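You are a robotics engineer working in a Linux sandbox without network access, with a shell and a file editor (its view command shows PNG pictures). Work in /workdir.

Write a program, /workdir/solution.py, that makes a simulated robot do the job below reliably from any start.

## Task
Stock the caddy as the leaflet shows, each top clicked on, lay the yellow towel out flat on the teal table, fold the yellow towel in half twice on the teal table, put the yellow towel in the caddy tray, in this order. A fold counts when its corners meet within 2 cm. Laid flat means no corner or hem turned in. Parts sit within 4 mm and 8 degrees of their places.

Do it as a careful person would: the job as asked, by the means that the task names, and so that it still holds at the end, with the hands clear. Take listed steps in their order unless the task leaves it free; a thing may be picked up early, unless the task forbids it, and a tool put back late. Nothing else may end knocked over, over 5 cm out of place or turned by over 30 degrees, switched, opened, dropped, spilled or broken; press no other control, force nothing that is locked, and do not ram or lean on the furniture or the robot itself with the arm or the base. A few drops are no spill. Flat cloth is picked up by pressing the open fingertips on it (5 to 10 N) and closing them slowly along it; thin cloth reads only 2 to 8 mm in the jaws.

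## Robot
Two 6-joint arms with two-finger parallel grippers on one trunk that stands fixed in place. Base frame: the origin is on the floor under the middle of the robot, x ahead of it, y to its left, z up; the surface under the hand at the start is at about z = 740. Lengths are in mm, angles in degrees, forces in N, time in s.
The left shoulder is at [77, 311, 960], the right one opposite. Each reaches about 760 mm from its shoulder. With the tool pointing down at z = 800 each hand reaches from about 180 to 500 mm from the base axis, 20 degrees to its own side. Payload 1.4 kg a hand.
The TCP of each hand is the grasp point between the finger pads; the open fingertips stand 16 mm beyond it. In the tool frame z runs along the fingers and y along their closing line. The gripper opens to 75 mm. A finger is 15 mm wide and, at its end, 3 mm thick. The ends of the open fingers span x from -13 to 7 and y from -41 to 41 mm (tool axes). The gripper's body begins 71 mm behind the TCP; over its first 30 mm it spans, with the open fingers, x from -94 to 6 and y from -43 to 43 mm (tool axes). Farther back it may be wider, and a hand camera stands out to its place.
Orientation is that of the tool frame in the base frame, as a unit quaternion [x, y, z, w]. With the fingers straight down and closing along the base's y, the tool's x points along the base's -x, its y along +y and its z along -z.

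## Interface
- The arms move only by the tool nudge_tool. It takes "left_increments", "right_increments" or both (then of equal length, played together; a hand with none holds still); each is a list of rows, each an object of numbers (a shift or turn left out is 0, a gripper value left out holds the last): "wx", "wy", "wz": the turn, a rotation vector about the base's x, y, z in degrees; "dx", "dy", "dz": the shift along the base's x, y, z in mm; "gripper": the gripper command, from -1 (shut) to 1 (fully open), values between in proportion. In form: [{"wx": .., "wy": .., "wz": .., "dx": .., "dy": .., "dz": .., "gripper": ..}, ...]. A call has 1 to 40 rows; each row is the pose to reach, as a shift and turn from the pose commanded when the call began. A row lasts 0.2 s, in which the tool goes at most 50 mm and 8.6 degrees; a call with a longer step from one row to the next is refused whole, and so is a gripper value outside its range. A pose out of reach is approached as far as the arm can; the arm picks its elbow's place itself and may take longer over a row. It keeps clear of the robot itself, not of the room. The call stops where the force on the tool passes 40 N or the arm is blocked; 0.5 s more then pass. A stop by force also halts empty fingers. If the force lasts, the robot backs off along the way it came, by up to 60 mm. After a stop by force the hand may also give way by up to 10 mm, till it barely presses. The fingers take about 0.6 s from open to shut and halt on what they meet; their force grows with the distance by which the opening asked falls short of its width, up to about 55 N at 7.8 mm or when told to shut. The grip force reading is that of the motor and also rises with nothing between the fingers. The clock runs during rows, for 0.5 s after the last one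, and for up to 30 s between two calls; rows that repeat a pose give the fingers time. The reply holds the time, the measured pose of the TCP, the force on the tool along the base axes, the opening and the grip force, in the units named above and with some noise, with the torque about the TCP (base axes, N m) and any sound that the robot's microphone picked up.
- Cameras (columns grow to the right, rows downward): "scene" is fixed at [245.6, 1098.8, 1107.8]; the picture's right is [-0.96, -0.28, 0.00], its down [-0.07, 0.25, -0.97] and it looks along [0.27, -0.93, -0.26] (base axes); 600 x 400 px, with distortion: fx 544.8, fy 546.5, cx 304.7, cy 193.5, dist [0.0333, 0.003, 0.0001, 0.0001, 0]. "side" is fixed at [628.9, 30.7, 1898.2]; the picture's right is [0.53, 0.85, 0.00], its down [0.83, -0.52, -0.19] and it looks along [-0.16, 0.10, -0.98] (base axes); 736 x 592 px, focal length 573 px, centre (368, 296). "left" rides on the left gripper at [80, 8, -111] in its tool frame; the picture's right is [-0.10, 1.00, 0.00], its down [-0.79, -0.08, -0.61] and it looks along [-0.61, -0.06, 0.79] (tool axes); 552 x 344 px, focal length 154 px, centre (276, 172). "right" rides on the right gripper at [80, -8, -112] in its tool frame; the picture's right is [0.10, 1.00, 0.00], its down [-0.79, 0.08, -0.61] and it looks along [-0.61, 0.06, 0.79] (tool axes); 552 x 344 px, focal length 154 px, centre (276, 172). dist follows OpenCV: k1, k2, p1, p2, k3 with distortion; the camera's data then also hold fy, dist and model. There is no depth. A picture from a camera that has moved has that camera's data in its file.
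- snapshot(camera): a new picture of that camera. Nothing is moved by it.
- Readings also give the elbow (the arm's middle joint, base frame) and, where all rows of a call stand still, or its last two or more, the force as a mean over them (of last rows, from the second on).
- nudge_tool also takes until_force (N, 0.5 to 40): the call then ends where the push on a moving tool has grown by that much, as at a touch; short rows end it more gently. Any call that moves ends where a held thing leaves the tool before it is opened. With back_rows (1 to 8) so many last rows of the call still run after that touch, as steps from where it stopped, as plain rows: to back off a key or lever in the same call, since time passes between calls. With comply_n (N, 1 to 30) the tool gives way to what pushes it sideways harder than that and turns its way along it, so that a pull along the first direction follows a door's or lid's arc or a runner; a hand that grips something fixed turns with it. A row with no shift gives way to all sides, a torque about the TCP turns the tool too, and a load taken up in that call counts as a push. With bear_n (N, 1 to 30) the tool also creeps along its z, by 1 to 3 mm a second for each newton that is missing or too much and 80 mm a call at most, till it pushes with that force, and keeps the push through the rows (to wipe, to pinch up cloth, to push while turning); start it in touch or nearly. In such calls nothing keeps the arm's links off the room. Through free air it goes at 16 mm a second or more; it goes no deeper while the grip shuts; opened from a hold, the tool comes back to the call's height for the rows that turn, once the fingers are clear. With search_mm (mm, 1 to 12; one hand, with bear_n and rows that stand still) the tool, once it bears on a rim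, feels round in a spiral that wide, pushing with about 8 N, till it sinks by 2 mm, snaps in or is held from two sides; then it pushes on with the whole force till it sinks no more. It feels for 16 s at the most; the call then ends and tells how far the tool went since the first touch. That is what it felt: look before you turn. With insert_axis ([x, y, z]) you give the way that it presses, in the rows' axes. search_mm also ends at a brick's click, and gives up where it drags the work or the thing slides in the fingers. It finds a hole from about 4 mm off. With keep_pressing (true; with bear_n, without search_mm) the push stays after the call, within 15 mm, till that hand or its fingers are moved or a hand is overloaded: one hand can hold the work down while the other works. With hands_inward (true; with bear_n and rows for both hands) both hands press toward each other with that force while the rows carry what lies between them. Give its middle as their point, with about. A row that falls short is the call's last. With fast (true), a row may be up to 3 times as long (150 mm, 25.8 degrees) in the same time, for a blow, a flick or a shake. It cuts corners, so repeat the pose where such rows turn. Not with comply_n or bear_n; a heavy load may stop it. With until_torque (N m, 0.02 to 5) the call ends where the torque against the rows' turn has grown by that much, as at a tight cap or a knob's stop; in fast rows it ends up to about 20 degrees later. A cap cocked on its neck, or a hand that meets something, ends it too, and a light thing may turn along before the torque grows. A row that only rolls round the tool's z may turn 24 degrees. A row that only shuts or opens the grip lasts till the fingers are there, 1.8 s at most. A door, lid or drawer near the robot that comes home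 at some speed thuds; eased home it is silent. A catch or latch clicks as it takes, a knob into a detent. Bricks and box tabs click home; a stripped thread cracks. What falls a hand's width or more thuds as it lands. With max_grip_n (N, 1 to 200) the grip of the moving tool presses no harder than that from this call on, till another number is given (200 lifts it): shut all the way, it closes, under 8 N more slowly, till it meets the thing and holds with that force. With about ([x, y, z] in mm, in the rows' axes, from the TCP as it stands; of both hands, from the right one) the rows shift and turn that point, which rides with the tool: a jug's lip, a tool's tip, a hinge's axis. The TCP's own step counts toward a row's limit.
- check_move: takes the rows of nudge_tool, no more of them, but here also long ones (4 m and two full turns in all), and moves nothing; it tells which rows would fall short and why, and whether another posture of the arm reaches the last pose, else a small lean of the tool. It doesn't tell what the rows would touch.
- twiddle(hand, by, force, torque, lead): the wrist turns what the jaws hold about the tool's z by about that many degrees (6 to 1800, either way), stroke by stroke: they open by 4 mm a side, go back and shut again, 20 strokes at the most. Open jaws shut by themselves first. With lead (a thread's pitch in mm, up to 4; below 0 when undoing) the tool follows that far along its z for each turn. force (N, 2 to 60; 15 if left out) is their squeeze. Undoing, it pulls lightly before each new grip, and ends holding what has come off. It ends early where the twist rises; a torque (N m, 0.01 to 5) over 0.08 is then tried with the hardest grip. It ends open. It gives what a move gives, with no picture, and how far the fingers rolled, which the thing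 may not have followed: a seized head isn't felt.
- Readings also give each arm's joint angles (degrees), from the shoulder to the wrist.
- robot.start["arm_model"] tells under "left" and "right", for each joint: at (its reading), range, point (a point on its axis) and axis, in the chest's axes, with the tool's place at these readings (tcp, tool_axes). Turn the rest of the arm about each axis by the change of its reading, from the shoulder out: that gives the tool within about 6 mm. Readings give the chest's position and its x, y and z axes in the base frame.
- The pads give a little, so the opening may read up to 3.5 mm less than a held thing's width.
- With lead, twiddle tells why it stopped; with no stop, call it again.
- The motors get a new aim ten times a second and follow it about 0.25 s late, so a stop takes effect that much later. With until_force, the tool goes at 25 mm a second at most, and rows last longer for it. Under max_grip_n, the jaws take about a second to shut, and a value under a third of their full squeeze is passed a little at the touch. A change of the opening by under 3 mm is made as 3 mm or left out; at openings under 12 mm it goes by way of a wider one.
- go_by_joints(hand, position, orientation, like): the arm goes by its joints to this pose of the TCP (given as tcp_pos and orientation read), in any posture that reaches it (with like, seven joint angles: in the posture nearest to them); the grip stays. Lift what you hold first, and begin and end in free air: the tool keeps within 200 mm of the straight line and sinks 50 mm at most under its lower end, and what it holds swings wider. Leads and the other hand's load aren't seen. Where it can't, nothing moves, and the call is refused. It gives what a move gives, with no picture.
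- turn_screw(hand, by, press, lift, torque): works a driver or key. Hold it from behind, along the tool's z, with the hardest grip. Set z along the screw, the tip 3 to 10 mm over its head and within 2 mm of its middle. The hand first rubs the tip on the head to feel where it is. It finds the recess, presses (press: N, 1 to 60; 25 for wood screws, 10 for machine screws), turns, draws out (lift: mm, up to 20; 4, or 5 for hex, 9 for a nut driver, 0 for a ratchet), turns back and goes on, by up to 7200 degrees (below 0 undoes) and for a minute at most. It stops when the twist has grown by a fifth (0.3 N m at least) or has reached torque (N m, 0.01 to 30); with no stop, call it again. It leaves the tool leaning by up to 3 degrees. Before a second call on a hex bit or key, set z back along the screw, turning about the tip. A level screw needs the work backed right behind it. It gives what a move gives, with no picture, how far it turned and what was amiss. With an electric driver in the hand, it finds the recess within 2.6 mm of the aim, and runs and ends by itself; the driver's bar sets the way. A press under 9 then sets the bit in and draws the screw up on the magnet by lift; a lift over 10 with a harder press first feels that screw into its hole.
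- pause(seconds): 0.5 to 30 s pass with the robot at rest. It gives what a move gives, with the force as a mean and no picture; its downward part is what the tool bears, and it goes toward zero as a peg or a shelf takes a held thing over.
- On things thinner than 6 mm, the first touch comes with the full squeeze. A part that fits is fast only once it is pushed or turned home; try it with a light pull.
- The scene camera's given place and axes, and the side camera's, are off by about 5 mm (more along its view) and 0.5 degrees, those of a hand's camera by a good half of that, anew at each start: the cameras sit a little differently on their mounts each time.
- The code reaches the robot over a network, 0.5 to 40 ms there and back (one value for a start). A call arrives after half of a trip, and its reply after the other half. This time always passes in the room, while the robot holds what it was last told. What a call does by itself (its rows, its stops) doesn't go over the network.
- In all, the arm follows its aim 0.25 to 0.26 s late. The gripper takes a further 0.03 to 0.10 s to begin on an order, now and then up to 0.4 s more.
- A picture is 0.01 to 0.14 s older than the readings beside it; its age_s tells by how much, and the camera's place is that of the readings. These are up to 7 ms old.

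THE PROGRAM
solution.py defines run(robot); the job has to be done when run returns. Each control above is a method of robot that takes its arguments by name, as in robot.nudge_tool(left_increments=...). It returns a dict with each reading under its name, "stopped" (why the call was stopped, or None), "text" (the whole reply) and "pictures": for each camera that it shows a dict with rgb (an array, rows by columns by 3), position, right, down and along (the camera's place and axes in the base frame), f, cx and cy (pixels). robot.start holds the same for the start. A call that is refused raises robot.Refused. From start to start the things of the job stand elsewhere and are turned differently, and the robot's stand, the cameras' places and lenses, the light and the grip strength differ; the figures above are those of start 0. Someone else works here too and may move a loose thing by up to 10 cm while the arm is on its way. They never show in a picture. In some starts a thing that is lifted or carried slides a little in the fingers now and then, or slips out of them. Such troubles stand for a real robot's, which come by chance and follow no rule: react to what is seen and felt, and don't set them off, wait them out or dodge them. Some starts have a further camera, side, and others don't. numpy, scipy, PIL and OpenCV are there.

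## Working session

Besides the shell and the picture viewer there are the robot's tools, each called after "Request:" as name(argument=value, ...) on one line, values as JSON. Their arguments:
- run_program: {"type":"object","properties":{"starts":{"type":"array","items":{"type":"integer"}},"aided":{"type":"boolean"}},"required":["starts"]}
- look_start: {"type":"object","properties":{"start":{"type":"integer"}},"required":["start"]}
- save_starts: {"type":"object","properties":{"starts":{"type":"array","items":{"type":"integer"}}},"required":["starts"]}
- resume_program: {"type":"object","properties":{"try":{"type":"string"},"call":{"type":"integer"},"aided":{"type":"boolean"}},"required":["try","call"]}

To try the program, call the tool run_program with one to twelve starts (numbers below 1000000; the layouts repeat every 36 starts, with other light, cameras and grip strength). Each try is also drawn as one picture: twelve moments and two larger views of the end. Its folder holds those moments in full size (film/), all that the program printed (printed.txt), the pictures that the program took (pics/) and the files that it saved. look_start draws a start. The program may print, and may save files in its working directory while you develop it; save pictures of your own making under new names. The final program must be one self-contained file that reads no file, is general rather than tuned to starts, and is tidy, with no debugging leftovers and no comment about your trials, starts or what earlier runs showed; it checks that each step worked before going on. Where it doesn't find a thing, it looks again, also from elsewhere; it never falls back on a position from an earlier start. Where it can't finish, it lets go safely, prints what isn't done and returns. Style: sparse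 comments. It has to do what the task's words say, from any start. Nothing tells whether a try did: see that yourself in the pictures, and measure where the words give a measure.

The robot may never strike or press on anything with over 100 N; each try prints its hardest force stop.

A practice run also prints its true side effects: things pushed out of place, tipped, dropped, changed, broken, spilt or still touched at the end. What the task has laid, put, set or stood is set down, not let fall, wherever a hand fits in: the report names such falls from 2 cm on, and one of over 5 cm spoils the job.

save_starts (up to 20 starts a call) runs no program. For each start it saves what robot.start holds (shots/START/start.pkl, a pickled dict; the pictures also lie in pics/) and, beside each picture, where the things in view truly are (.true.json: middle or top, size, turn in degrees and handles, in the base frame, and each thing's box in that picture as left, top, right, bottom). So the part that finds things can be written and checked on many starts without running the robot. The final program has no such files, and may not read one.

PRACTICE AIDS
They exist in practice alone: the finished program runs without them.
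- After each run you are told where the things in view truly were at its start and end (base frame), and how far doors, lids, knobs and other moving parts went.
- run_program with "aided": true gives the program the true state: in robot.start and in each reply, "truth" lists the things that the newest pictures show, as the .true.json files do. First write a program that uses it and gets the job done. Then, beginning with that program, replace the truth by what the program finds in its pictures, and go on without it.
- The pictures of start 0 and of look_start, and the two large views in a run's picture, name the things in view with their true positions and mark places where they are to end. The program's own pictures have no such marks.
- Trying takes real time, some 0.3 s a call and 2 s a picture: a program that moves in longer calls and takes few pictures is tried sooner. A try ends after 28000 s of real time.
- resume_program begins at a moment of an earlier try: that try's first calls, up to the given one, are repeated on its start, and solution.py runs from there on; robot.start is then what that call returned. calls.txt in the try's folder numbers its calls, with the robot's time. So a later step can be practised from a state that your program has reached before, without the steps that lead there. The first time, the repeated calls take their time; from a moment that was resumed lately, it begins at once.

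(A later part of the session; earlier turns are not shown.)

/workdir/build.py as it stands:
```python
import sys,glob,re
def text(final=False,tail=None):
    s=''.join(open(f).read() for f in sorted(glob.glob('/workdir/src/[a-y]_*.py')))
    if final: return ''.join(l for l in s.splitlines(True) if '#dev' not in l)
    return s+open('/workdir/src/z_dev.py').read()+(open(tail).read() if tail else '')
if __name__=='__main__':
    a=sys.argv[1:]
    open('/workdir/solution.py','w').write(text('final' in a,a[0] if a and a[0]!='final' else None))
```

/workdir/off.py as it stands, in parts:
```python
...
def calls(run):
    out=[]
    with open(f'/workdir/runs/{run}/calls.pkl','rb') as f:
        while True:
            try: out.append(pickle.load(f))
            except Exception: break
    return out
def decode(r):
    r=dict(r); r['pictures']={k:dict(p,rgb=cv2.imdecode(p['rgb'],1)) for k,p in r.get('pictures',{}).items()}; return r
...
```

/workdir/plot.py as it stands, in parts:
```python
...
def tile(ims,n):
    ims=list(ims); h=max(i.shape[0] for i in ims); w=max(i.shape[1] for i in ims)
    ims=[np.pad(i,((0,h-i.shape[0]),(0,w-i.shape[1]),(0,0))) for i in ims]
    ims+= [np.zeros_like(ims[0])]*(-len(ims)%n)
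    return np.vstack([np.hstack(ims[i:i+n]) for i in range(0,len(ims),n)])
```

```bash
cd /workdir; cat src/g_stock.py
```

```text
class Stocker:
    """Puts the bottle, the applicator and the tin into their wells, and clicks each one's top on."""

    PAIRS = (("bottle", "cap"), ("applicator", "grip"), ("tin", "lid"))
    OVERLAP = {"cap": 13.5, "grip": 10.0, "lid": 10.0}
    HOVER = 15.0
    SHIFTS = [(0, 0), (0, 0)] + [1.8 * heading(angle) for angle in (0, 180, 90, 270)]

    def __init__(self, cell):
        self.cell, self.scene, self.rig = cell, cell.scene, cell.rig

    def run(self):
        for base, top in self.PAIRS:
            self.install(base, None)
            self.install(top, base)

    def goal(self, name, base):
        """Where the part's foot ends, and the height at which it meets the rim."""
        if base is None:
            well = self.scene.caddy.well(name)
            return at_height(well, Caddy.FLOOR + 3), well[2] + 1
        under = self.scene.parts[base]
        rim = under.origin[2] + under.kind.height
        return np.r_[under.xy, rim - self.OVERLAP[name]], rim

    def install(self, name, base):
        for _ in range(8):
            checkpoint(self, name)  #dev
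            part = self.scene.parts.get(name) or self.cell.seek(name)
            plan = self.plan_direct(part, base)
            if plan is None:
                self.relay(part)
                continue
            arm, picking, placing = plan
            if self.pick(arm, part, picking) and self.seat(arm, name, base, placing):
                return
        raise Failure("the %s is not in its place" % name)

    def best_yaw(self, arm, kind, foot, tilt, opening, but, force=0.0):
        """The cheapest attitude with that tilt in which the arm can hold such a part there, and its cost."""
        obstacles, radial, options = self.scene.obstacles(*but), arm.radial(foot), []
        for turned in range(-90, 91, 15):
            R = attitude(radial + turned, tilt)
            p = foot + kind.grasp(R)
            room, hidden = clearance([(p, R)], opening, obstacles), max(165 - (p + R @ arm.model.mount)[0], 0)
            if room > 2.5:
                options.append((abs(turned) / 9 + 3 * max(12 - room, 0) ** 1.3 + hidden, turned, p, R))
        for cost, _, p, R in sorted(options, key=lambda option: option[:2]):
            if force and clearance([arm.model.command(p, R, -force * UP)], opening, [Trunk], table=False) < 12:
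                continue
            if arm.model.reaches(p, R, 8) and arm.model.reaches(p + 45 * UP, R, 0):
                return cost + (0 if arm.model.reaches(p, R, 30) else 3), R
        return np.inf, None

    @staticmethod
    def gape(kind):
        return min(2 * kind.radius + 22, OPEN)

    def plan_direct(self, part, base):
        arm, foot, plans = self.cell.left, self.goal(part.name, base)[0], []
        for tilt in (0, 10, 20, 28):
            first, picking = self.best_yaw(arm, part.kind, part.origin, tilt, self.gape(part.kind), [part])
            if picking is not None:
                second, placing = self.best_yaw(arm, part.kind, foot, tilt, 2 * part.kind.radius + 9,
                                                [part, self.scene.parts.get(base)], 26 if base else 5)
                plans.append((first + second + 0.25 * tilt, picking, placing))
        cost, picking, placing = min(plans, key=lambda plan: plan[0], default=(np.inf, None, None))
        note("direct", part.name, [round(plan[0], 1) for plan in plans])  #dev
        return (arm, picking, placing) if cost < np.inf else None

    def free_spots(self, part):
        """Places on the table with room round them that the left hand reaches nearly upright, the best first."""
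        grid = Grid((self.cell.near_edge() + 55, -140), (560, 420), 15)
        room = np.min([thing.gap(grid.points(0)) for thing in self.scene.obstacles(part)], axis=0) - part.kind.radius
        reach = norm(grid.xy - self.cell.left.model.base[:2], axis=2)
        cost = 2 * np.maximum(60 - room, 0) + np.maximum(reach - 430, 0) + 0.15 * norm(grid.xy - part.xy, axis=2)
        cost[(room < 22) | (reach < 240) | (reach > 540) | (norm(grid.xy - part.xy, axis=2) < 40)] = np.inf
        spots = []
        while len(spots) < 8 and cost.min() < np.inf:
            spots.append(grid.best(-cost)[0])
            cost[norm(grid.xy - spots[-1], axis=2) < 45] = np.inf
        return spots

    def relay(self, part):
        """Sets a part that is awkward to reach down on a better spot."""
        plans, spots = [], self.free_spots(part)
        for arm in self.cell.arms:
            for tilt in (0, 15, 25, 32, 38, 43, 48, 53, 58):
                first, picking = self.best_yaw(arm, part.kind, part.origin, tilt, self.gape(part.kind), [part])
                for rank, xy in enumerate(spots if picking is not None else ()):
                    second, placing = self.best_yaw(arm, part.kind, at_height(xy, 0), tilt, self.gape(part.kind), [part])
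                    if placing is not None:
                        plans.append((first + second + 0.4 * tilt + 2 * rank, arm, picking, placing, xy))
                        break
        if not plans:
            raise Failure("the %s is out of reach" % part.name)
        _, arm, picking, placing, xy = min(plans, key=lambda plan: plan[0])
        note("relay", part.name, arm.side, part.xy, xy, np.degrees(np.arccos(-picking[2, 2])))  #dev
        if self.pick(arm, part, picking):
            self.set_down(arm, xy, placing)

    def still_there(self, arm, part):
        """Looks at the part; where it has been moved, finds it again."""
        view = arm.snap()
        self.scene.register(view)
        fresh = Part(part.name, part.xy)
        matched = fresh.refine([view])
        note("look", part.name, matched, fresh.xy - part.xy, self.cell.truth(part.name, fresh.origin, view))  #dev
        if matched > 0.45 and norm(fresh.xy - part.xy) < 4:
            self.cell.take_in(arm, view)
            return view, fresh
        del self.scene.parts[part.name]
        self.cell.take_in(arm, view)
        self.scene.parts[part.name] = part
        if not self.cell.spot(part.name, [view], self.cell.table_grid(part.xy)):
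            self.cell.seek(part.name)
        return None, None

    def pick(self, arm, part, R):
        kind, opening = part.kind, self.gape(part.kind)
        above = max(45, kind.height - kind.tips + 12)
        p = part.origin + kind.grasp(R)
        hover = arm.within_reach(p + above * UP, R)
        if hover is None or self.cell.go(arm, hover, R, opening) or not self.still_there(arm, part)[0]:
            return False
        p = part.origin + kind.grasp(R)
        arm.trust_readings()
        stopped = arm.move(Step(p + 25 * UP, R, pace=25), Step(p + 5 * UP, R, pace=12))
        view, fresh = (None, None) if stopped else self.still_there(arm, part)
        if view is None:
            arm.move(Step(hover, R))
            return False
        p = arm.pose()[0] + fresh.origin + kind.grasp(R) - view.tool()[0]
        arm.trust_readings()
        arm.move(Step(p, R, 2 * kind.radius + 8, rows=2), rest=0)
        arm.settle(p, R, 1.5, 1)
        arm.move(Step(p, R, 2 * kind.radius - 4, rows=3), Step(p, R, 0.0), rest=2)
        note("shut", part.name, arm.width, arm.pose()[0] - p)  #dev
        if not -6 < arm.width - 2 * kind.radius < 3:
            arm.move(Step(p, R, OPEN, rows=3), Step(hover, R, pace=25))
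            return False
        view = arm.snap()
        self.scene.register(view)
        matched = fresh.refine([view])
        arm.held = Held(fresh, view)
        note("held", matched, arm.held.origin, self.cell.truth(part.name, fresh.origin, view))  #dev
        del self.scene.parts[part.name]
        arm.move(Step(p + 15 * UP, R, pace=10), rest=0)
        return self.keeps(arm)

    def keeps(self, arm):
        """Whether the part is still in the jaws; if not, finds it again."""
        held = arm.held
        if -6 < arm.width - 2 * held.kind.radius < 3:
            return True
        note("LOST", held.name, arm.width)  #dev
        p, R = arm.pose()
        arm.held, self.scene.parts[held.name] = None, Part(held.name, p)
        arm.move(Step(p + 30 * UP, R, OPEN, rows=3))
        self.cell.seek(held.name)
        return False

    def carry(self, arm, foot, R, but=()):
        for _ in range(3):
            stopped = self.cell.go(arm, foot - R @ arm.held.origin, R, but=but)
            if not self.keeps(arm):
                return False
            if not stopped:
                return True
        raise Failure("the %s hand is blocked" % arm.side)

    def release(self, arm, p, R):
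        kind, arm.held = arm.held.kind, None
        arm.move(Step(p, R, rows=2), Step(p, R, 2 * kind.radius - 2, rows=1), Step(p, R, 2 * kind.radius + 9, rows=4),
                 Step(p, R), Step(p + (kind.height - kind.tips + 10) * UP, R, pace=12), rest=0)

    def set_down(self, arm, xy, R):
        name = arm.held.name
        if not self.carry(arm, at_height(xy, self.HOVER + 5), R):
            return
        view = arm.snap()
        arm.held.follow(view)
        p, R = self.aim(arm, view, at_height(xy, 0))[:2]
        arm.trust_readings()
        arm.move(Step(p + 6 * UP, R, pace=6), Step(p - 4 * UP, R, pace=3))
        note("set down", arm.pose()[0] - p)  #dev
        arm.trust_readings()
        self.release(arm, arm.pose()[0] + 2 * UP, R)
        self.scene.parts[name] = Part(name, xy)

    def put_aside(self, arm):
        """Stands the held part on the table, to take a new hold of it."""
        held = arm.held
        tool = arm.pose()
        part, tilt = Part(held.name, held.pose(tool)[0]), np.degrees(np.arccos(-tool[1][2, 2]))
        for xy in self.free_spots(part):
            R = self.best_yaw(arm, held.kind, at_height(xy, 0), tilt, self.gape(held.kind), [])[1]
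            if R is not None:
                return self.set_down(arm, xy, R)
        raise Failure("there is no room to put the %s down" % held.name)

    def aim(self, arm, view, foot):
        """The tool's pose that stands the held part upright on that spot, and how far it is off to the side."""
        (p, R), seen = arm.pose(), view.tool()
        origin, axes = arm.held.pose(seen)
        note("aim", (foot - origin), self.cell.truth(arm.held.name, origin, view, True))  #dev
        swing = turn(np.cross(axes[:, 2], UP))
        return p + foot - seen[0] - swing @ (origin - seen[0]), swing @ R, norm((foot - origin)[:2])

    def line_up(self, arm, name, base, R, shift, arrived):
        """Lowers the held part by stages to just over its seat. Returns the tool's pose at the seat, and its depth."""
        gaps, checked = [10, 7, 5, 4], arrived
        while True:
            foot, rim = self.goal(name, base)
            if not arrived and not self.carry(arm, np.r_[foot[:2], rim + self.HOVER], R, [self.scene.parts.get(base)]):
                return None
            view = self.cell.look(arm)
            if not checked and not self.cell.check_caddy(arm, view):
                checked = True
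                continue
            if not arm.held.follow(view):
                return self.put_aside(arm)
            foot, rim = self.goal(name, base)
            p, R, off = self.aim(arm, view, foot + np.r_[shift, 0])
            if not gaps or (len(gaps) < 3 and off < 1):
                return p, R, rim - foot[2]
            arrived = checked = True
            arm.trust_readings()
            arm.move(Step(p + (rim - foot[2] + gaps.pop(0)) * UP, R, pace=5))
            if not self.keeps(arm):
                return None

    def press(self, arm, p, R):
        """Pushes harder and harder till the top snaps on."""
        for force in range(6, 31, 4):
            if "snap" in self.rig.heard or arm.move(Step(p, R, force=-force * UP, rows=3)):
                break
            note("push", force, arm.pose()[0] - p, arm.force, self.rig.heard)  #dev
        arm.move(Step(p, R, rows=3), rest=0)
        return "snap" in self.rig.heard

    def seat(self, arm, name, base, R):
        for attempt, shift in enumerate(self.SHIFTS):
            lined = self.line_up(arm, name, base, R, shift, attempt > 0)
            if lined is None:
                return False
            (p, R, depth), self.rig.heard = lined, ""
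            arm.trust_readings()
            arm.move(Step(p - UP, R, pace=2.5))
            note("peck", shift, arm.pose()[0] - p, "depth", depth, arm.force)  #dev
            if not self.keeps(arm):
                return False
            if arm.pose()[0][2] > p[2] + depth - 4 and attempt >= (name != "grip"):
                self.rig.call("nudge_tool", left_increments=[{}] * 3, bear_n=10, search_mm=3, insert_axis=[0, 0, -1])
                arm.trust_readings()
                note("search", arm.pose()[0] - p, arm.force, self.rig.heard, self.rig.readings["text"].splitlines()[-3:])  #dev
            at = arm.pose()[0]
            if at[2] < p[2] + depth - 4 and (base is None or self.press(arm, at, R)):
                self.release(arm, at, R)
                return self.confirm(arm, name, base)
            arm.move(Step(p + (depth + self.HOVER + 3) * UP, R, pace=6))
        self.put_aside(arm)
        return False

    def confirm(self, arm, name, base):
        """Looks whether the part sits in its place."""
        foot, (p, R) = self.goal(name, base)[0], arm.pose()
        height = foot[2] - TABLE if base else Caddy.FLOOR
        arm.move(Step(p + 15 * UP, R, 65))
        self.scene.caddy.filled.add(name)
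        view, part = self.cell.look(arm), Part(name, foot, height)
        matched, off = part.refine([view], (3, 2, 2)), part.xy - foot[:2]
        note("placed", name, matched, off, self.cell.truth(name, part.origin, view))  #dev
        if base is None and (matched < 0.3 or norm(off) > 4):
            if self.cell.spot(name, [view], self.cell.table_grid(foot[:2])):
                self.scene.caddy.filled.discard(name)
                return False
        self.scene.parts[name] = Part(name, foot[:2] + off * min(0.6, 0.8 / (norm(off) + 1e-6)), height)
        return True
```

```bash
cd /workdir; cat runs/011_start102/notes.txt | cut -c1-220 | head -150; ls runs/011_start102 | head -80
```

```text
[21 27s 62r] survey caddy [305.9 304.3   0. ] off [-14.1  -0.7   0. ] leaflet [570.  435.   -0.1] {'bottle': array([358.7,  13. ]), 'tin': array([223.1,  91.3]), 'applicator': array([510.8, 106.5]), 'cap': array([427.4, 
[21 27s 62r] checkpoint bottle
[21 27s 62r] direct bottle [0.0, 2.5, 5.0, 7.0]
[24 39s 75r] look bottle 0.58 [ 2.4 -2.3] true-est [-3.2  2.6  0. ] tilt 0
[26 41s 78r] look bottle 0.82 [ 0.2 -0. ] true-est [-1.   0.4  0. ] tilt 0
[28 44s 83r] shut bottle 38.20 [-0.8  1.7 -1.5]
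[29 44s 83r] held 0.62 [-3.1 -0.  52.4] true-est [-0.5  1.   0. ] tilt 0
[32 47s 90r] caddy support 36 38
[32 47s 90r] aim [ -2.8  -0.5 -28.9] true-est [-1.9 -0.6  1.1] tilt 1
[34 48s 93r] aim [ -1.1   0.7 -26. ] true-est [-1.2 -0.4  1. ] tilt 0
[36 49s 95r] aim [  0.4   1.1 -23.4] true-est [-1.8 -0.   0.6] tilt 0
[38 50s 98r] aim [  0.4   1.3 -20.3] true-est [-1.7  0.2  0.7] tilt 0
[40 51s 100r] aim [  0.6   0.4 -17.3] true-est [-1.6  0.3  0.7] tilt 0
[41 54s 104r] peck (0, 0) [ 0.4 -0.9  0.3] depth 13.70 [-1.  -0.3  0.3]
[44 59s 113r] placed bottle 0.89 [ 0.5 -0.2] true-est [-1.6  0.1  0. ] tilt 0
[44 59s 113r] checkpoint cap
[44 59s 113r] direct cap [np.float64(1.0), 2.5, 5.0, 7.0]
[46 61s 116r] look cap 0.95 [0.  0.3] true-est [-0.8 -0.5  0. ] tilt 0
[48 62s 119r] look cap 0.94 [-0.5 -0.1] true-est [-0.3 -0.1  0. ] tilt 0
[51 66s 123r] shut cap 21.70 [-0.1 -0.9  0.1]
[52 66s 125r] held 0.96 [-0.7 -0.1 18.9] true-est [-0.2  0.3  0. ] tilt 0
[55 70s 134r] caddy support 37 45
[55 70s 134r] aim [ -1.    2.2 -33.6] true-est [-0.4 -0.8 -0.4] tilt 0
[57 71s 137r] aim [  0.3  -0.  -24.4] true-est [-0.1 -0.1 -0.2] tilt 0
[59 72s 140r] aim [  0.4  -0.3 -21. ] true-est [ 0.  -0.3  0.2] tilt 0
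[60 75s 145r] peck (0, 0) [0.  0.1 1.7] depth 13.50 [-0.3 -1.2  1.7]
[61 76s 147r] push 6 [-0.2 -0.1 -0.8] [1.2 0.4 7.4] 
[62 77s 149r] push 10 [ 0.2  0.2 -2.2] [-0.3 -1.1 10.2] snap
[66 83s 158r] placed cap 1.00 [-0.4 -0.3] true-est [-0.9  0.2  0.2] tilt 0
[66 83s 158r] checkpoint applicator
[66 83s 158r] direct applicator [np.float64(69.6), inf, np.float64(67.6), np.float64(60.3)]
[68 85s 161r] look applicator 1.00 [0.  0.1] true-est [-1.1 -0.1  0. ] tilt 0
[70 86s 163r] look applicator 0.90 [0.1 0. ] true-est [-1.2 -0.   0. ] tilt 0
[72 89s 167r] shut applicator 46.70 [ 0.4  0.6 -1.2]
[73 89s 168r] held 0.80 [10.1 -0.4 31.4] true-est [-1.8  0.   0. ] tilt 0
[76 94s 179r] caddy support 28 30
[76 94s 179r] aim [ -2.6   3.8 -35.8] true-est [-1.6  1.8  0.2] tilt 0
[78 96s 183r] aim [  0.2  -0.4 -23.2] true-est [-0.9  1.6 -0.2] tilt 0
[80 97s 185r] aim [  0.1  -2.5 -21.1] true-est [-1.   1.5 -0.1] tilt 0
[82 98s 188r] aim [  1.1  -0.4 -16.8] true-est [-1.   1.6  0.2] tilt 0
[84 99s 191r] aim [  0.6   0.2 -16.7] true-est [-1.6  1.2  0.3] tilt 0
[85 101s 195r] peck (0, 0) [ 1.2 -1.8  1.3] depth 13.70 [0.2 0.  1.2]
[88 105s 201r] placed applicator 0.97 [ 0.1 -0.6] true-est [-0.4  0.7  0. ] tilt 0
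[88 105s 201r] checkpoint grip
[88 105s 201r] direct grip [10.0, np.float64(20.2), np.float64(13.9), 12.0]
[90 109s 205r] look grip 1.00 [-0.1  0.3] true-est [-0.9  1.3  0. ] tilt 0
[92 110s 207r] look grip 1.00 [-0.  0.] true-est [-0.9  1.6  0. ] tilt 0
[94 113s 211r] shut grip 28.00 [-0.8  0.1 -1.2]
[95 113s 212r] held 0.96 [-0.7 -0.3 23.9] true-est [-1.3  1.7  0. ] tilt 0
[98 118s 220r] caddy support 33 33
[98 118s 220r] aim [  0.8   2.2 -30.7] true-est [0.2 0.7 0.3] tilt 1
[100 119s 223r] aim [ -3.5   1.2 -21.8] true-est [-0.1  0.8  0.2] tilt 0
[102 121s 226r] aim [  1.4  -2.3 -15.4] true-est [-0.3  0.2  0.6] tilt 0
[104 122s 228r] aim [ -0.3  -0.9 -14.3] true-est [-0.   0.6  0.7] tilt 1
[105 124s 231r] peck (0, 0) [ 0.5 -0.5  6.5] depth 10.00 [-0.4  1.   5.5]
[106 126s 235r] search [-0.2  0.2  1.5] [-0.3  0.9  1.2]  ['chest position: [0.1, 0.2, 959.9]', 'chest axes: [[1.0, 0.0, 0.0], [0.0, 1.0, 0.0], [0.0, 0.0, 1.0]]', 'stopped in row 3 (left hand): it sank and bears again, o
[107 128s 238r] push 6 [ 0.4 -0.5 -1.9] [ 0.6 -0.9  6.9] 
[108 129s 240r] push 10 [ 0.  -0.5 -2.4] [ 0.4 -0.5  9.4] 
[109 130s 242r] push 14 [-0.5 -0.4 -2.8] [ 0.5 -0.8 12.9] 
[110 132s 244r] push 18 [-1.  -0.5 -4.1] [-0.5  0.1 15.9] snap
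[114 137s 252r] placed grip 0.81 [0.6 1.1] true-est [-0.2 -0.6  0. ] tilt 0
[114 137s 252r] checkpoint tin
[114 137s 252r] direct tin [np.float64(29.8), np.float64(55.3), np.float64(68.3), np.float64(78.7)]
[116 140s 256r] look tin 0.87 [0.3 0.8] true-est [0.2 0.3 0. ] tilt 0
[118 141s 258r] look tin 0.72 [0.  0.4] true-est [0.5 0.6 0. ] tilt 0
[120 149s 268r] shut tin 50.80 [ 0.6  0.9 -1.2]
[121 149s 269r] held 0.89 [-2.  -1.2 35.8] true-est [-0.2  1.   0. ] tilt 0
[124 152s 274r] caddy support 14 28
[124 152s 274r] aim [ -1.3   3.3 -31.9] true-est [0.5 1.4 0.1] tilt 0
[126 154s 277r] aim [ -1.3   1.3 -24.9] true-est [0.5 0.4 0.1] tilt 0
[128 155s 280r] aim [  0.6  -0.2 -21. ] true-est [0.4 1.  0. ] tilt 1
[129 157s 284r] peck (0, 0) [ 0.2  0.3 10.5] depth 13.70 [-3.2  0.2 12.2]
[131 159s 289r] aim [  1.1  -2.4 -28.9] true-est [0.9 0.7 0.1] tilt 3
[133 160s 291r] aim [ -1.7   0.5 -26.4] true-est [0.2 1.6 0.6] tilt 2
[135 162s 294r] aim [ -0.7  -0.4 -20.5] true-est [0.2 1.7 0.5] tilt 2
[136 164s 299r] peck (0, 0) [ 0.1 -0.6  9.7] depth 13.70 [-3.4 -0.6 12. ]
[137 168s 306r] search [ 0.8 -0.  -1.3] [-1.7  1.3  1.2]  ['chest position: [0.1, 0.2, 959.9]', 'chest axes: [[1.0, 0.0, 0.0], [0.0, 1.0, 0.0], [0.0, 0.0, 1.0]]', 'stopped in row 3 (left hand): it sank and bears again, o
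[140 172s 313r] placed tin 0.91 [0.8 0.6] true-est [-0.9  0.5  0. ] tilt 0
[140 172s 313r] checkpoint lid
[140 172s 313r] direct lid [inf, inf]
[140 172s 314r] relay lid right [482. -52.] [387.8  25. ] 0.00
[143 182s 324r] look lid 0.21 [-1.8  0.9] true-est [ 0.2 -0.3 -0.5] tilt 0
[143 182s 324r] checkpoint lid
[143 182s 325r] direct lid [inf, inf]
[143 182s 325r] relay lid right [525.4 -19.8] [402.8  40. ] 15.00
[145 184s 328r] look lid 0.11 [-0.2  0.3] true-est [-44.8 -31.9  -0.5] tilt 0
[145 184s 328r] checkpoint lid
[145 184s 329r] direct lid [inf, inf]
[145 184s 329r] relay lid right [485.1 -47.8] [387.9  25. ] 0.00
[147 186s 333r] look lid 0.73 [ 0.4 -0.1] true-est [-4.9 -3.5 -0.5] tilt 0
[149 188s 336r] look lid 0.43 [0.  0.8] true-est [-4.2 -4.8 -0.5] tilt 0
[150 189s 337r] checkpoint lid
[150 189s 338r] direct lid [inf, inf]
[150 189s 338r] relay lid right [507.3 -38.4] [403.1  40. ] 15.00
[152 192s 342r] look lid 0.17 [ 1.2 -0.2] true-est [-27.7 -12.2  -0.5] tilt 0
[152 192s 342r] checkpoint lid
[152 192s 342r] direct lid [inf, inf]
[152 192s 343r] relay lid right [481.1 -49.9] [388.1  25. ] 0.00
[154 194s 347r] look lid 0.80 [0.3 0. ] true-est [-0.6 -0.9 -0.5] tilt 0
[156 196s 350r] look lid 0.17 [-1.6 -0.5] true-est [-0.2 -2.  -0.5] tilt 0
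[157 197s 351r] checkpoint lid
[157 197s 351r] direct lid [inf, inf]
[157 197s 352r] relay lid right [532.3  -9.2] [403.3  40. ] 15.00
[159 199s 356r] look lid 0.13 [ 1.4 -0.4] true-est [-52.8 -41.   -0.5] tilt 0
[159 199s 356r] checkpoint lid
[159 199s 356r] direct lid [inf, inf]
[159 199s 356r] relay lid right [486.3 -47. ] [388.3  25. ] 15.00
[161 201s 360r] look lid 0.52 [ 0.3 -0.1] true-est [-5.6 -3.3 -0.5] tilt 0
[163 203s 363r] look lid 0.44 [0.4 0.2] true-est [-6.9 -3.7 -0.5] tilt 0
[164 204s 364r] checkpoint lid
[164 204s 364r] direct lid [inf, inf]
[164 204s 365r] relay lid right [481.6 -51.1] [388.3  25. ] 0.00
[166 206s 368r] look lid 0.39 [0.3 0.5] true-est [-0.9  0.2 -0.5] tilt 0
calls.pkl
calls.txt
film
film.png
notes.txt
pics
printed.txt
solution.py
state_0021.pkl
state_0044.pkl
state_0066.pkl
state_0088.pkl
state_0114.pkl
state_0140.pkl
state_0143.pkl
state_0145.pkl
state_0150.pkl
state_0152.pkl
state_0157.pkl
state_0159.pkl
state_0164.pkl
```

```bash
cd /workdir; cat off.py plot.py; cat src/d_parts.py; ls runs/011_start102/pics | head -100 | tail -40
```

```text
import os; os.environ['OMP_NUM_THREADS']='1'; os.environ['OPENBLAS_NUM_THREADS']='1'
import build,types,pickle,sys,numpy as np,cv2
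def module(tail=None):
    m=types.ModuleType('sol'); t=build.text(tail=tail); open('/tmp/sol_off.py','w').write(t); exec(compile(t,'/tmp/sol_off.py','exec'),m.__dict__); return m
def calls(run):
    out=[]
    with open(f'/workdir/runs/{run}/calls.pkl','rb') as f:
        while True:
            try: out.append(pickle.load(f))
            except Exception: break
    return out
def decode(r):
    r=dict(r); r['pictures']={k:dict(p,rgb=cv2.imdecode(p['rgb'],1)) for k,p in r.get('pictures',{}).items()}; return r
class End(BaseException): pass
class Replay:
    class Refused(Exception): pass
    def __init__(s,run,m,stop=None):
        s.c=calls(run); s.m=m; s.start=decode(s.c[0][2]); s.i=0; s.stop=stop or len(s.c); m.DEV['n']=0; s.see(s.start)
    def see(s,r):
        if 'truth' in r: s.m.DEV['truth']={t['name']:t for t in r['truth']}
        s.m.DEV['time']=r.get('time',s.m.DEV['time'])
    def __getattr__(s,name):
        def call(**a):
            s.i+=1; s.m.DEV['n']=s.i
            if s.i>=min(s.stop+1,len(s.c)): raise End('end')
            n,aa,r=s.c[s.i]
            if n!=name or aa.get('camera')!=a.get('camera'): raise End(f'diverged at {s.i}: {n} vs {name}')
            if 'refused' in r: raise s.Refused(r['refused'])
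            s.see(r); return decode(r)
        return call
import numpy as np,cv2
COL=[(0,0,220),(0,150,0),(220,0,0),(0,0,0),(0,140,255),(200,0,200),(150,150,0)]
def scatter(series,title='',xl=None,yl=None,size=(420,320),lines=False):
    W,H=size; im=np.full((H,W,3),255,np.uint8)
    X=np.concatenate([s[0] for s in series]); Y=np.concatenate([s[1] for s in series])
    xl=xl or (X.min(),X.max()+1e-9); yl=yl or (Y.min(),Y.max()+1e-9)
    f=lambda x,y:(int(35+(x-xl[0])/(xl[1]-xl[0])*(W-45)),int(H-22-(y-yl[0])/(yl[1]-yl[0])*(H-42)))
    for t in np.linspace(0,1,7):
        x=xl[0]+t*(xl[1]-xl[0]); y=yl[0]+t*(yl[1]-yl[0])
        cv2.line(im,f(x,yl[0]),f(x,yl[1]),(220,)*3); cv2.line(im,f(xl[0],y),f(xl[1],y),(220,)*3)
        cv2.putText(im,'%.3g'%x,(f(x,0)[0]-12,H-6),0,0.33,(0,0,0)); cv2.putText(im,'%.3g'%y,(1,f(0,y)[1]+3),0,0.33,(0,0,0))
    for k,(x,y) in enumerate(series):
        P=[f(a,b) for a,b in zip(x,y)]
        for p in P: cv2.circle(im,p,1 if not lines else 2,COL[k%7],-1)
        if lines: cv2.polylines(im,[np.array(P,np.int32)],False,COL[k%7])
    cv2.putText(im,title,(40,13),0,0.45,(0,0,0)); return im
def tile(ims,n):
    ims=list(ims); h=max(i.shape[0] for i in ims); w=max(i.shape[1] for i in ims)
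    ims=[np.pad(i,((0,h-i.shape[0]),(0,w-i.shape[1]),(0,0))) for i in ims]
    ims+= [np.zeros_like(ims[0])]*(-len(ims)%n)
    return np.vstack([np.hstack(ims[i:i+n]) for i in range(0,len(ims),n)])


class Kind:
    """A turned part: its convex pieces as (radius, height) profiles, the shade, radius and height of its top,
    the shade and height of its side, how high over its foot the fingertips end, and where between them it sits."""

    def __init__(self, pieces, top, side, tips, depth):
        self.top, self.side, self.tips, self.depth = top, side, tips, depth
        self.radius = max(r for piece in pieces for r, _ in piece)
        self.height = max(z for piece in pieces for _, z in piece)
        self.clouds = [rings(piece) for piece in pieces]

    def grasp(self, R):
        """The TCP's place, counted from the foot, for a tool in this attitude."""
        lowest = min((R @ [x, 0, TIP])[2] for x in (-8, 5))
        return np.r_[-(R @ [-1, 0, self.depth])[:2], self.tips - lowest]


KINDS = {
    "bottle": Kind([[(19.9, 0), (19.9, 70), (17, 76.5), (9, 81.5)], [(8, 81.5), (8, 97.3)]],
                   ("white", 17, 80), ("navy", 38), 38, 0),
    "tin": Kind([[(25.6, 0), (25.6, 38.5), (24.8, 39.7)]], ("cream", 23, 39), ("green", 10), 21, 6),
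    "applicator": Kind([[(24, 0), (24, 25), (23, 28.3)], [(6.5, 28.3), (6.5, 38)]], ("grey", 22, 29), ("orange", 10), 17, 10),
    "cap": Kind([[(11.3, 0), (11.3, 17.5), (10.3, 19.2)]], ("purple", 11, 16), ("purple", 10), 3, 8),
    "lid": Kind([[(29.3, 0), (29.3, 11), (28.5, 12.2)]], ("green", 29, 11), ("green", 7), 2, 11),
    "grip": Kind([[(12.7, 0), (14.6, 21), (14.6, 24.5), (12.5, 26.6)]], ("black", 14, 20), ("black", 13), 9, 4),
}


def silhouette(view, kind, origin, axes):
    """Points of a part's outline, their outward normals in the picture and their weights."""
    clouds = [cloud @ axes.T + origin for cloud in kind.clouds]
    hulls = []
    for cloud in clouds:
        pixels = view.project(cloud)
        order = cv2.convexHull(np.float32(pixels), returnPoints=False).ravel()
        along = np.roll(pixels[order], -1, 0) - pixels[order]
        hulls.append((cloud[order], pixels[order], unit(np.c_[along[:, 1], -along[:, 0]]), norm(along, axis=1)))
    pieces = []
    for hull in hulls:
        corners, _, normals, lengths = hull
        counts = np.clip(lengths / 2.5, 1, 15).astype(int)
        edge = np.repeat(np.arange(len(counts)), counts)
        share = np.concatenate([(np.arange(count) + 0.5) / count for count in counts])
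        points = corners[edge] + share[:, None] * (np.roll(corners, -1, 0) - corners)[edge]
        outside = view.sees(points)
        for other in hulls:
            if other is not hull:
                outside &= ((view.project(points)[:, None] - other[1]) * other[2]).sum(2).max(1) > 1
        pieces.append((points[outside], normals[edge][outside], np.minimum(lengths / counts / 2.5, 1)[edge][outside]))
    return [np.concatenate(column) for column in zip(*pieces)]


def match_outline(view, points, normals, trust, span):
    found, size = find_edges(view.rgb, view.project(points), normals, span)
    good = (size > 6) & (sample(view.clear, found + 2 * normals) > 0.9)
    return points, normals, found, trust * good


class Part(Landmark):
    """A part that stands upright, with its foot at a height over the table."""

    def __init__(self, name, xy, foot=0.0):
        super().__init__(xy)
        self.name, self.kind, self.foot = name, KINDS[name], foot

    @property
    def origin(self):
        return at_height(self.pose, self.foot)

    def clouds(self):
        return [cloud + self.origin for cloud in self.kind.clouds]

    def outline(self, view):
        outline = silhouette(view, self.kind, self.origin, np.eye(3))
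        shown = outline[0][:, 2] > TABLE + Caddy.BLOCK + 1 if self.foot else slice(None)
        return [column[shown] for column in outline]

    def match(self, view, span):
        points, normals, trust = self.outline(view)
        distance = norm(self.origin - view.p)
        return match_outline(view, points, normals, trust * np.clip((480 - distance) / 300, 0, 0.6), span)

    def refine(self, views, spans=(4, 3, 2, 2)):
        """Fits the place to the outline in the views; returns the share of the outline that is matched."""
        for span in spans:
            H, g, hits, count = 0.02 * np.eye(2), np.zeros(2), 0, 0
            for view in views:
                match = match_outline(view, *self.outline(view), span)
                miss, weight, gradient, _ = equations(view, *match, 0.35 * span)
                J = gradient[:, :2]
                H, g = H + J.T @ (J * weight[:, None]), g + J.T @ (weight * miss)
                hits, count = np.add((hits, count), support(view, match))
            self.pose[:2] -= np.linalg.solve(H, g)
        self.first = self.pose.copy()
        return hits / max(count, 15)

    def gap(self, points):
        offset = points - self.origin
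        return np.maximum(norm(offset[..., :2], axis=-1) - self.kind.radius, offset[..., 2] - self.kind.height)

    @classmethod
    def search(cls, name, views, grid, others):
        """The best place for the part on the grid, outside the other things, or None."""
        kind, distance = KINDS[name], norm(grid.patch(60), axis=2)
        shade, radius, height = kind.top
        top = grid.average(views, lambda view: view.shade(shade), height, 0.05)[0]
        side = grid.average(views, lambda view: view.shade(kind.side[0]), kind.side[1], 0.05, kind.radius)[0]
        teal = grid.average(views, lambda view: view.teal, 0, 0.05)[0]
        score = (mean_under(top, distance < radius - 1) * (0.5 + mean_under(side, distance < 6))
                 - mean_under(top, (distance > radius + 4) & (distance < radius + 12)) / (1 + (shade != kind.side[0]))
                 - mean_under(teal, distance < kind.radius - 3))
        score *= np.minimum(4 * mean_under(teal, (distance > kind.radius + 4) & (distance < kind.radius + 25)), 1)
        score[np.min([norm(grid.xy - view.model.base[:2], axis=2) for view in views], axis=0) > 760] = 0
        for other in others:
            score[other.gap(grid.points(0)) < kind.radius - 6] = 0
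        found = []
        while len(found) < 3 and score.max() > 0.45:
            xy, best = grid.best(score)
            near = sorted(views, key=lambda view: norm(view.p - at_height(xy, 0)))[:8]
            tries = [cls(name, xy + shift) for shift in ((0, 0), (-6, 0), (6, 0), (0, -6), (0, 6))]
            matched, part = max(((part.refine(near), part) for part in tries), key=lambda item: item[0])
            found.append((best * matched * (matched > 0.4), part))
            part.score = (round(best, 2), round(matched, 2), round(grid.best(np.where(norm(grid.xy - xy, axis=2) < 35, 0, score))[1], 2))  #dev
            part.rival = grid.best(np.where(norm(grid.xy - xy, axis=2) < 35, 0, score))[0]  #dev
            score[(norm(grid.xy - xy, axis=2) < 25) | (score < found[-1][0])] = 0
        best, part = max(found, key=lambda item: item[0], default=(0, None))
        return part if best > 0.28 else None


class Held:
    """A part in the jaws, with its pose in the tool frame and its looks there."""

    def __init__(self, part, view):
        self.name, self.kind, (p, R) = part.name, part.kind, view.tool()
        self.origin, self.axes = (part.origin - p) @ R, R.T.copy()
        self.looks = np.log(blur(view.rgb, 0.7) + 8)

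    def pose(self, tool):
        return tool[0] + tool[1] @ self.origin, tool[1] @ self.axes

    def cover(self, view, mask, value, grow=0):
        for cloud in self.kind.clouds:
            paint(mask, view.project_tool(cloud @ self.axes.T + self.origin), value, grow)

    def has_slid(self, view):
        mask, looks, costs = np.zeros_like(view.clear), np.log(blur(view.rgb, 0.7) + 8), []
        self.cover(view, mask, 1)
        rows, columns = np.nonzero(mask * cv2.erode(view.clear, np.ones((13, 1))))
        for shift in range(-12, 13):
            change = looks[np.clip(rows + shift, 0, len(looks) - 1), columns] - self.looks[rows, columns]
            costs.append(np.minimum(norm(change - np.median(change, axis=0), axis=1), 0.5).mean())
        return min(costs[11:14]) - min(costs) > 0.02 or min(costs) > 0.4

    def fit(self, view, moved):
        """Fits a slide and a turn in the jaws to the outline; returns the share of it that is matched, and the pose."""
        tool, firmness = view.tool(), np.diag(np.array([2.0, 0.6, 8.0, np.radians(3)]) ** -2)
        slide = np.column_stack([np.cross([0, 1, 0], self.axes[:, 2]), [0, 1, 0], self.axes[:, 2]])
        for span in (4, 3, 3, 2, 2, 2):
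            swing = turn([0, moved[3], 0])
            origin, axes = swing @ self.origin + slide @ moved[:3], swing @ self.axes
            match = match_outline(view, *silhouette(view, self.kind, tool[0] + tool[1] @ origin, tool[1] @ axes), span)
            miss, weight, gradient, _ = equations(view, *match, 0.35 * span)
            J = np.c_[gradient @ tool[1] @ slide, (gradient * np.cross(tool[1][:, 1], match[0] - tool[0])).sum(1)]
            moved = moved - np.linalg.solve(J.T @ (J * weight[:, None]) + firmness, J.T @ (weight * miss) + firmness @ moved)
        hits, count = support(view, match)
        return hits / max(count, 10) - 0.005 * moved @ firmness @ moved, origin, axes, moved

    def follow(self, view):
        """Keeps the pose up to date. Returns False where the part has slid and its outline isn't found."""
        if not self.has_slid(view):
            return True
        fits = [self.fit(view, np.array([x, 0, z, 0.0])) for z in (0, -4, -8, -12) for x in (0, -4, 4)]
        matched, self.origin, self.axes, moved = max(fits, key=lambda fit: fit[0])
        note("SLID", self.name, matched, moved * [1, 1, 1, 57.3])  #dev
        self.looks = np.log(blur(view.rgb, 0.7) + 8)
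        return matched > 0.55


class Heap:
    """The room that the towel takes up."""

    def __init__(self, outline, height=45.0):
        self.corners = cv2.convexHull(np.float32(outline))[:, 0].astype(float)
        along = unit(np.roll(self.corners, -1, 0) - self.corners)
        self.normals, self.height = np.c_[along[:, 1], -along[:, 0]], height

    def gap(self, points):
        beside = (points[..., :2] @ self.normals.T - (self.corners * self.normals).sum(1)).max(-1)
        return np.maximum(beside, points[..., 2] - TABLE - np.clip(3 - 0.4 * beside, 3, self.height))

    @classmethod
    def search(cls, views):
        grid = Grid((120, -800), (900, 700), 5)
        yellow, seen = grid.average(views, lambda view: view.shade("yellow"), 12, 0.02)
        count, labels, stats, _ = cv2.connectedComponentsWithStats(np.uint8((yellow > 0.5 * seen) & (seen > 0.3)))
        if count < 2 or stats[1:, 4].max() < 200:
            return None
        return cls(grid.xy[labels == 1 + np.argmax(stats[1:, 4])])


class Leaflet(Landmark):
    """The leaflet's stand, a tent of card; its place is the middle of its front edge."""

    WIDTH, DEPTH, HEIGHT = 420.0, 193.0, 265.0

    def gap(self, points):
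        x, y, z = np.moveaxis(self.local(points), -1, 0)
        across, rise = unit(np.array([self.HEIGHT, self.DEPTH / 2]))
        return np.maximum((np.abs(x - self.DEPTH / 2) - self.DEPTH / 2) * across + z * rise, np.abs(y) - self.WIDTH / 2)

    @classmethod
    def search(cls, views):
        grid = Grid((300, -400), (950, 900), 5)
        white, teal = (grid.average(views, lambda view: view.shade(name), 0, 0.05)[0] for name in ("white", "teal"))
        patch, found = grid.patch(280), []
        for yaw in range(-40, 41, 2):
            x, beyond = patch @ heading(yaw), np.abs(patch @ heading(yaw + 90)) - cls.WIDTH / 2
            score = (mean_under(white - teal, (x > 0) & (x < 30) & (beyond < 0))
                     + mean_under(teal - white, (x < 0) & (x > -25) & (beyond < 0))
                     + 0.3 * mean_under(teal - white, (x > 0) & (x < 60) & (beyond > 0) & (beyond < 25)))
            found.append((*grid.best(score), yaw))
        xy, score, yaw = max(found, key=lambda item: item[1])
        return cls(xy, np.radians(yaw)) if score > 0.6 else None
065_left.json
065_left.png
067_left.json
067_left.png
070_left.json
070_left.png
079_left.json
079_left.png
081_left.json
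081_left.png
083_left.json
083_left.png
087_left.json
087_left.png
090_left.json
090_left.png
093_left.json
093_left.png
095_left.json
095_left.png
097_left.json
097_left.png
099_left.json
099_left.png
104_left.json
104_left.png
107_left.json
107_left.png
109_left.json
109_left.png
112_left.json
112_left.png
116_left.json
116_left.png
118_left.json
118_left.png
120_left.json
120_left.png
122_left.json
122_left.png
```

```bash
cd /workdir; cat src/b_view.py
```

```text
def finger(side, opening):
    """The corners of a finger in the tool frame."""
    corners = [(5, 0, 17), (-8, 0, 17), (5, 3, 17), (-8, 3, 17), (5, 8, -11), (-22, 0, -4), (-40, 0, -24),
               (5, 25, -52), (5, 25, -69), (5, 0, -69), (-60, 0, -69), (5, 5, -85)]
    return (np.array(corners, float) + [0, opening / 2, 0]) * [1, side, 1]


HAND = np.array([(x, y, z) for x, z in ((5, -57), (5, -90), (-20, -125), (-90, -125), (-90, -71))
                 for y in (-45, 45)], float)


def sample(image, pixels):
    flat = np.asarray(pixels, np.float32).reshape(-1, 2) - 0.5
    padded = np.r_[flat, np.zeros((-len(flat) % 1024 + 1024, 2), np.float32)].reshape(-1, 1024, 2)
    values = cv2.remap(image, padded, None, cv2.INTER_LINEAR, borderMode=cv2.BORDER_CONSTANT)
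    return values.reshape((-1,) + image.shape[2:])[:len(flat)].reshape(pixels.shape[:-1] + image.shape[2:])


def blur(image, sigma):
    return cv2.GaussianBlur(np.asarray(image, np.float32), (0, 0), sigma)


def disc(radius):
    size = 2 * int(round(radius)) + 1
    return cv2.getStructuringElement(cv2.MORPH_ELLIPSE, (size, size))


def mean_under(image, kernel):
    return cv2.filter2D(np.float32(image), -1, np.float32(kernel / kernel.sum()), borderType=cv2.BORDER_CONSTANT)


def paint(mask, pixels, value, grow=0):
    hull = cv2.convexHull(np.clip(pixels, -2000, 2000).round().astype(np.int32))
    cv2.fillConvexPoly(mask, hull, value)
    if grow:
        cv2.polylines(mask, [hull], True, value, 2 * grow)


def find_edges(image, at, normals, span, weights=None):
    """The strongest colour step across each point (toward the given colour, if any), and its size."""
    steps = np.arange(-span - 1.5, span + 1.6, 0.5)
    profile = sample(image, at[:, None] + steps[:, None] * normals[:, None])
    jump, steps = profile[:, 4:] - profile[:, :-4], steps[2:-2]
    size = norm(jump, axis=2) / np.sqrt(3) if weights is None else jump @ weights
    best = np.argmax(size * np.exp(-0.25 * (steps / span) ** 2), axis=1)
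    inner, rows = np.clip(best, 1, len(steps) - 2), np.arange(len(at))
    before, peak, after = (size[rows, inner + k] for k in (-1, 0, 1))
    offset = steps[inner] + 0.25 * np.clip((before - after) / np.minimum(before - 2 * peak + after, -1e-6), -2, 2)
    return at + offset[:, None] * normals, np.where(best == inner, peak, 0)


class Trunk:
    """The slab that carries the robot's shoulders."""

    FRONT, TOP, SIDE = 152.0, 885.0, 400.0

    @classmethod
    def gap(cls, points):
        return np.maximum(points[..., 0] - cls.FRONT, points[..., 2] - cls.TOP)

    @classmethod
    def hides(cls, eye, rays):
        x, y = (eye[k] + rays[..., k] * (cls.TOP - eye[2]) / np.minimum(rays[..., 2], -1e-3) for k in (0, 1))
        return (eye[2] > cls.TOP) & (x < cls.FRONT + 3) & (x > -200) & (np.abs(y) < cls.SIDE)


class View:
    """A picture of a hand camera, with its pose and the edges that were matched in it."""

    TEAL = np.array([-0.31, -0.02])
    # Ranges of red, blue and lightness.
    SHADES = {"teal": ((-9, -0.16), (-0.15, 0.2), (-1.2, 9)), "wood": ((0.15, 0.6), (-0.7, -0.2), (-9, 9)),
              "yellow": ((-0.1, 0.45), (-9, -0.65), (-9, 9)), "cream": ((-0.14, 0.18), (-0.65, -0.22), (0.15, 9)),
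              "white": ((-0.12, 0.15), (-0.2, 0.1), (-0.05, 9)), "grey": ((-0.12, 0.2), (-0.15, 0.1), (-9, -0.05)),
              "green": ((-9, -0.1), (-9, -0.16), (-9, 9)), "purple": ((0.05, 9), (0.3, 9), (-9, 9)),
              "black": ((-0.15, 0.2), (-0.2, 0.15), (-9, 0.3)), "navy": ((-0.15, 0.35), (0.15, 0.9), (-9, 0)),
              "orange": ((0.55, 9), (-9, -0.2), (-9, 9))}

    def __init__(self, model, q, opening, picture):
        self.model, self.q, self.opening = model, q, opening
        self.focal, self.centre = picture["f"], np.array([picture["cx"], picture["cy"]])
        self.rgb = picture["rgb"].astype(np.float32)
        self.play, self.marks = np.zeros(6), []
        self.place()
        self.mask_hand()
        self.classify()

    def place(self):
        p, R, self.slope = self.model.camera(self.q)
        self.p, self.R = p + self.play[:3], turn(self.play[3:]) @ R
        joints = self.slope[:, :6] * self.model.PLAY
        self.slack = joints @ joints.T + np.diag([0.3] * 3 + [5e-4] * 3) ** 2

    def forget(self):
        self.rgb = self.clear = self.red = self.blue = self.light = self.teal = self.wood = None

    def pixels(self, seen):
        return self.centre + self.focal * seen[..., :2] / np.maximum(seen[..., 2:], 1)

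    def project(self, points):
        return self.pixels((points - self.p) @ self.R)

    def project_tool(self, points):
        shift, axes = self.model.eye()
        return self.pixels((points - shift) @ axes)

    def rays(self, pixels):
        return (pixels - self.centre) / self.focal @ self.R[:, :2].T + self.R[:, 2]

    def tool(self):
        shift, axes = self.model.eye()
        R = self.R @ axes.T
        return self.p - R @ shift, R

    def gradient(self, points, normals):
        """How far each point's image moves along its normal per mm that the point moves."""
        seen = (points - self.p) @ self.R
        across = np.c_[normals, -(normals * seen[:, :2]).sum(1) / seen[:, 2]]
        return self.focal / seen[:, 2:] * across @ self.R.T

    def mask_hand(self):
        mask = np.zeros(self.rgb.shape[:2], np.uint8)
        mask[3:-3, 3:-3] = 1
        for corners in (finger(-1, self.opening), finger(1, self.opening), HAND):
            paint(mask, self.project_tool(corners), 0, 10 if self.model.fingers is None else 2)
        rays = self.rays(np.dstack(np.meshgrid(np.arange(mask.shape[1]), np.arange(mask.shape[0]))))
        self.clear = (mask * ~Trunk.hides(self.p, rays)).astype(np.float32)

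    def without(self, clouds):
        """The same view, blind where these convex things are."""
        view = copy.copy(self)
        view.clear = self.clear.copy()
        for cloud in clouds:
            if ((cloud - self.p) @ self.R[:, 2]).min() > 10:
                paint(view.clear, self.project(cloud), 0, 1)
        return view

    def classify(self):
        """Colours as log ratios to green, with the cast taken out by the table's own colour."""
        logs = np.log(blur(self.rgb, 0.7) + 4)
        red, blue, light = logs[..., 0] - logs[..., 1], logs[..., 2] - logs[..., 1], logs[..., 1]
        table = (red < -0.15) & (np.abs(blue) < 0.2) & (light > 3.8) & (self.clear > 0)
        cast, level = np.zeros(2), np.log(110)
        if table.sum() > 2000:
            cast, level = [np.median(red[table]), np.median(blue[table])] - self.TEAL, np.percentile(light[table], 70)
        self.red, self.blue, self.light = red - np.float32(cast[0]), blue - np.float32(cast[1]), light - np.float32(level)
        self.teal, self.wood = self.shade("teal"), self.shade("wood")

    def shade(self, name):
        inside = np.ones(self.red.shape, bool)
        for channel, (low, high) in zip((self.red, self.blue, self.light), self.SHADES[name]):
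            inside &= (channel > low) & (channel < high)
        if name == "black":
            inside |= self.light < -1.2
        return inside.astype(np.float32)

    def cloth(self):
        return np.float32((self.red > -0.12) & (self.blue < -0.3) & (self.red < -0.08 - 0.4 * self.blue))

    def sees(self, points):
        return (sample(self.clear, self.project(points)) > 0.9) & ((points - self.p) @ self.R[:, 2] > 20)

    def across(self, points, tangents):
        at = self.project(points)
        along = unit(self.project(points + 0.5 * tangents) - at)
        return at, np.c_[-along[:, 1], along[:, 0]]

    def read(self, image, points):
        """An image's values at points of the room, and whether the points are in sight."""
        pixels = self.project(points)
        return sample(image, pixels), sample(self.clear, pixels) * ((points - self.p) @ self.R[:, 2] > 20)


class Grid:
    """A patch of the table, rows along x and columns along y."""

    def __init__(self, low, high, step):
        self.low, self.step = np.array(low, float), step
        x, y = (np.arange(a, b, step) for a, b in zip(low, high))
        self.xy = np.stack(np.meshgrid(x, y, indexing="ij"), axis=-1).astype(np.float32)

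    def points(self, height):
        return np.dstack([self.xy, np.full(self.xy.shape[:2], TABLE + height, np.float32)])

    def average(self, views, pick, height, doubt=0.2, radius=0.0):
        """The mean of what the views show on a level plane (or on the sides of cylinders with that radius),
        and how much of it they see."""
        points, total, weight = self.points(height), 0.0, 0.0
        for view in views:
            offset = view.p - points
            normals = unit(offset * [1, 1, 0]) if radius else UP
            values, seen = view.read(pick(view), points + radius * normals)
            facing = np.clip((unit(offset - radius * normals) * normals).sum(2), 0, 1)
            seen = (seen * (300 / norm(offset, axis=2)) ** 2 * facing).astype(np.float32)
            total, weight = total + values * (seen if values.ndim == 2 else seen[..., None]), weight + seen
        share = weight + doubt + 1e-6
        return total / (share if total.ndim == 2 else share[..., None]), weight / share

    def best(self, score):
        cell = np.unravel_index(np.argmax(score), score.shape)
        return self.xy[cell].astype(float), float(score[cell])

    def patch(self, radius):
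        reach = self.step * np.ceil(radius / self.step)
        return Grid((-reach, -reach), (reach + self.step / 2, reach + self.step / 2), self.step).xy

    def cells(self, xy):
        return ((np.asarray(xy) - self.low) / self.step)[..., ::-1]


def fit_fingers(views):
    """Finds the open fingers in the mean of the views: the fingertips' middle in the camera's frame."""
    view, image = views[0], np.mean([view.rgb for view in views], axis=0)
    inner = np.array([(-8.8, 0.8, 14.5), (-22.8, 0.8, -4.5), (-40.8, 0.8, -24.5)], float)
    outer = np.array([(4.2, 3.8, 14.5), (4.2, 8.6, -11.5), (4.2, 24.3, -48.5)], float)
    points, tangents = [], []
    for side in (-1, 1):
        for edge, way in ((inner, 1), (outer, -1)):
            edge = (edge + [0, view.opening / 2, 0]) * [1, side, 1]
            for a, b in zip(edge, edge[1:]):
                points.append(line(a, b, 10, 0.1))
                tangents.append(np.tile(unit(b - a) * side * way, (10, 1)))
    shift, axes = view.model.eye()
    points, tangents = (np.vstack(points) - shift) @ axes, np.vstack(tangents) @ axes
    along = unit(view.pixels(points + tangents) - view.pixels(points))
    normals, moved = np.c_[-along[:, 1], along[:, 0]], np.zeros(3)
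    for span in (14, 10, 6, 4, 3, 2, 2):
        seen = points + moved
        at = view.pixels(seen)
        found, size = find_edges(image, at, normals, span, np.array([0, 0.5, 0.5]))
        miss = ((found - at) * normals).sum(1)
        J = view.focal / seen[:, 2:] * np.c_[normals, -(normals * seen[:, :2]).sum(1) / seen[:, 2]]
        weight = (size > 5) / (1 + (miss / (0.4 * span)) ** 2)
        moved = moved + np.linalg.solve(J.T @ (J * weight[:, None]) + 0.02 * np.eye(3), J.T @ (weight * miss))
    if np.mean((size > 5) & (np.abs(miss) < 1)) > 0.6:
        view.model.fingers = (np.zeros(3) - shift) @ axes + moved
```

```bash
cd /workdir; cat > t35.py <<'E'
import off,cv2,numpy as np,plot
c=off.calls('011_start102')
ims=[]
for n in (143,145,147,149,154,156):
    r=off.decode(c[n][2]); 
    for k,p in r['pictures'].items(): ims.append(p['rgb'][...,::-1].copy())
cv2.imwrite('v/a.png',plot.tile(ims,3))
E
python3 t35.py
```

```text
(no output)
```

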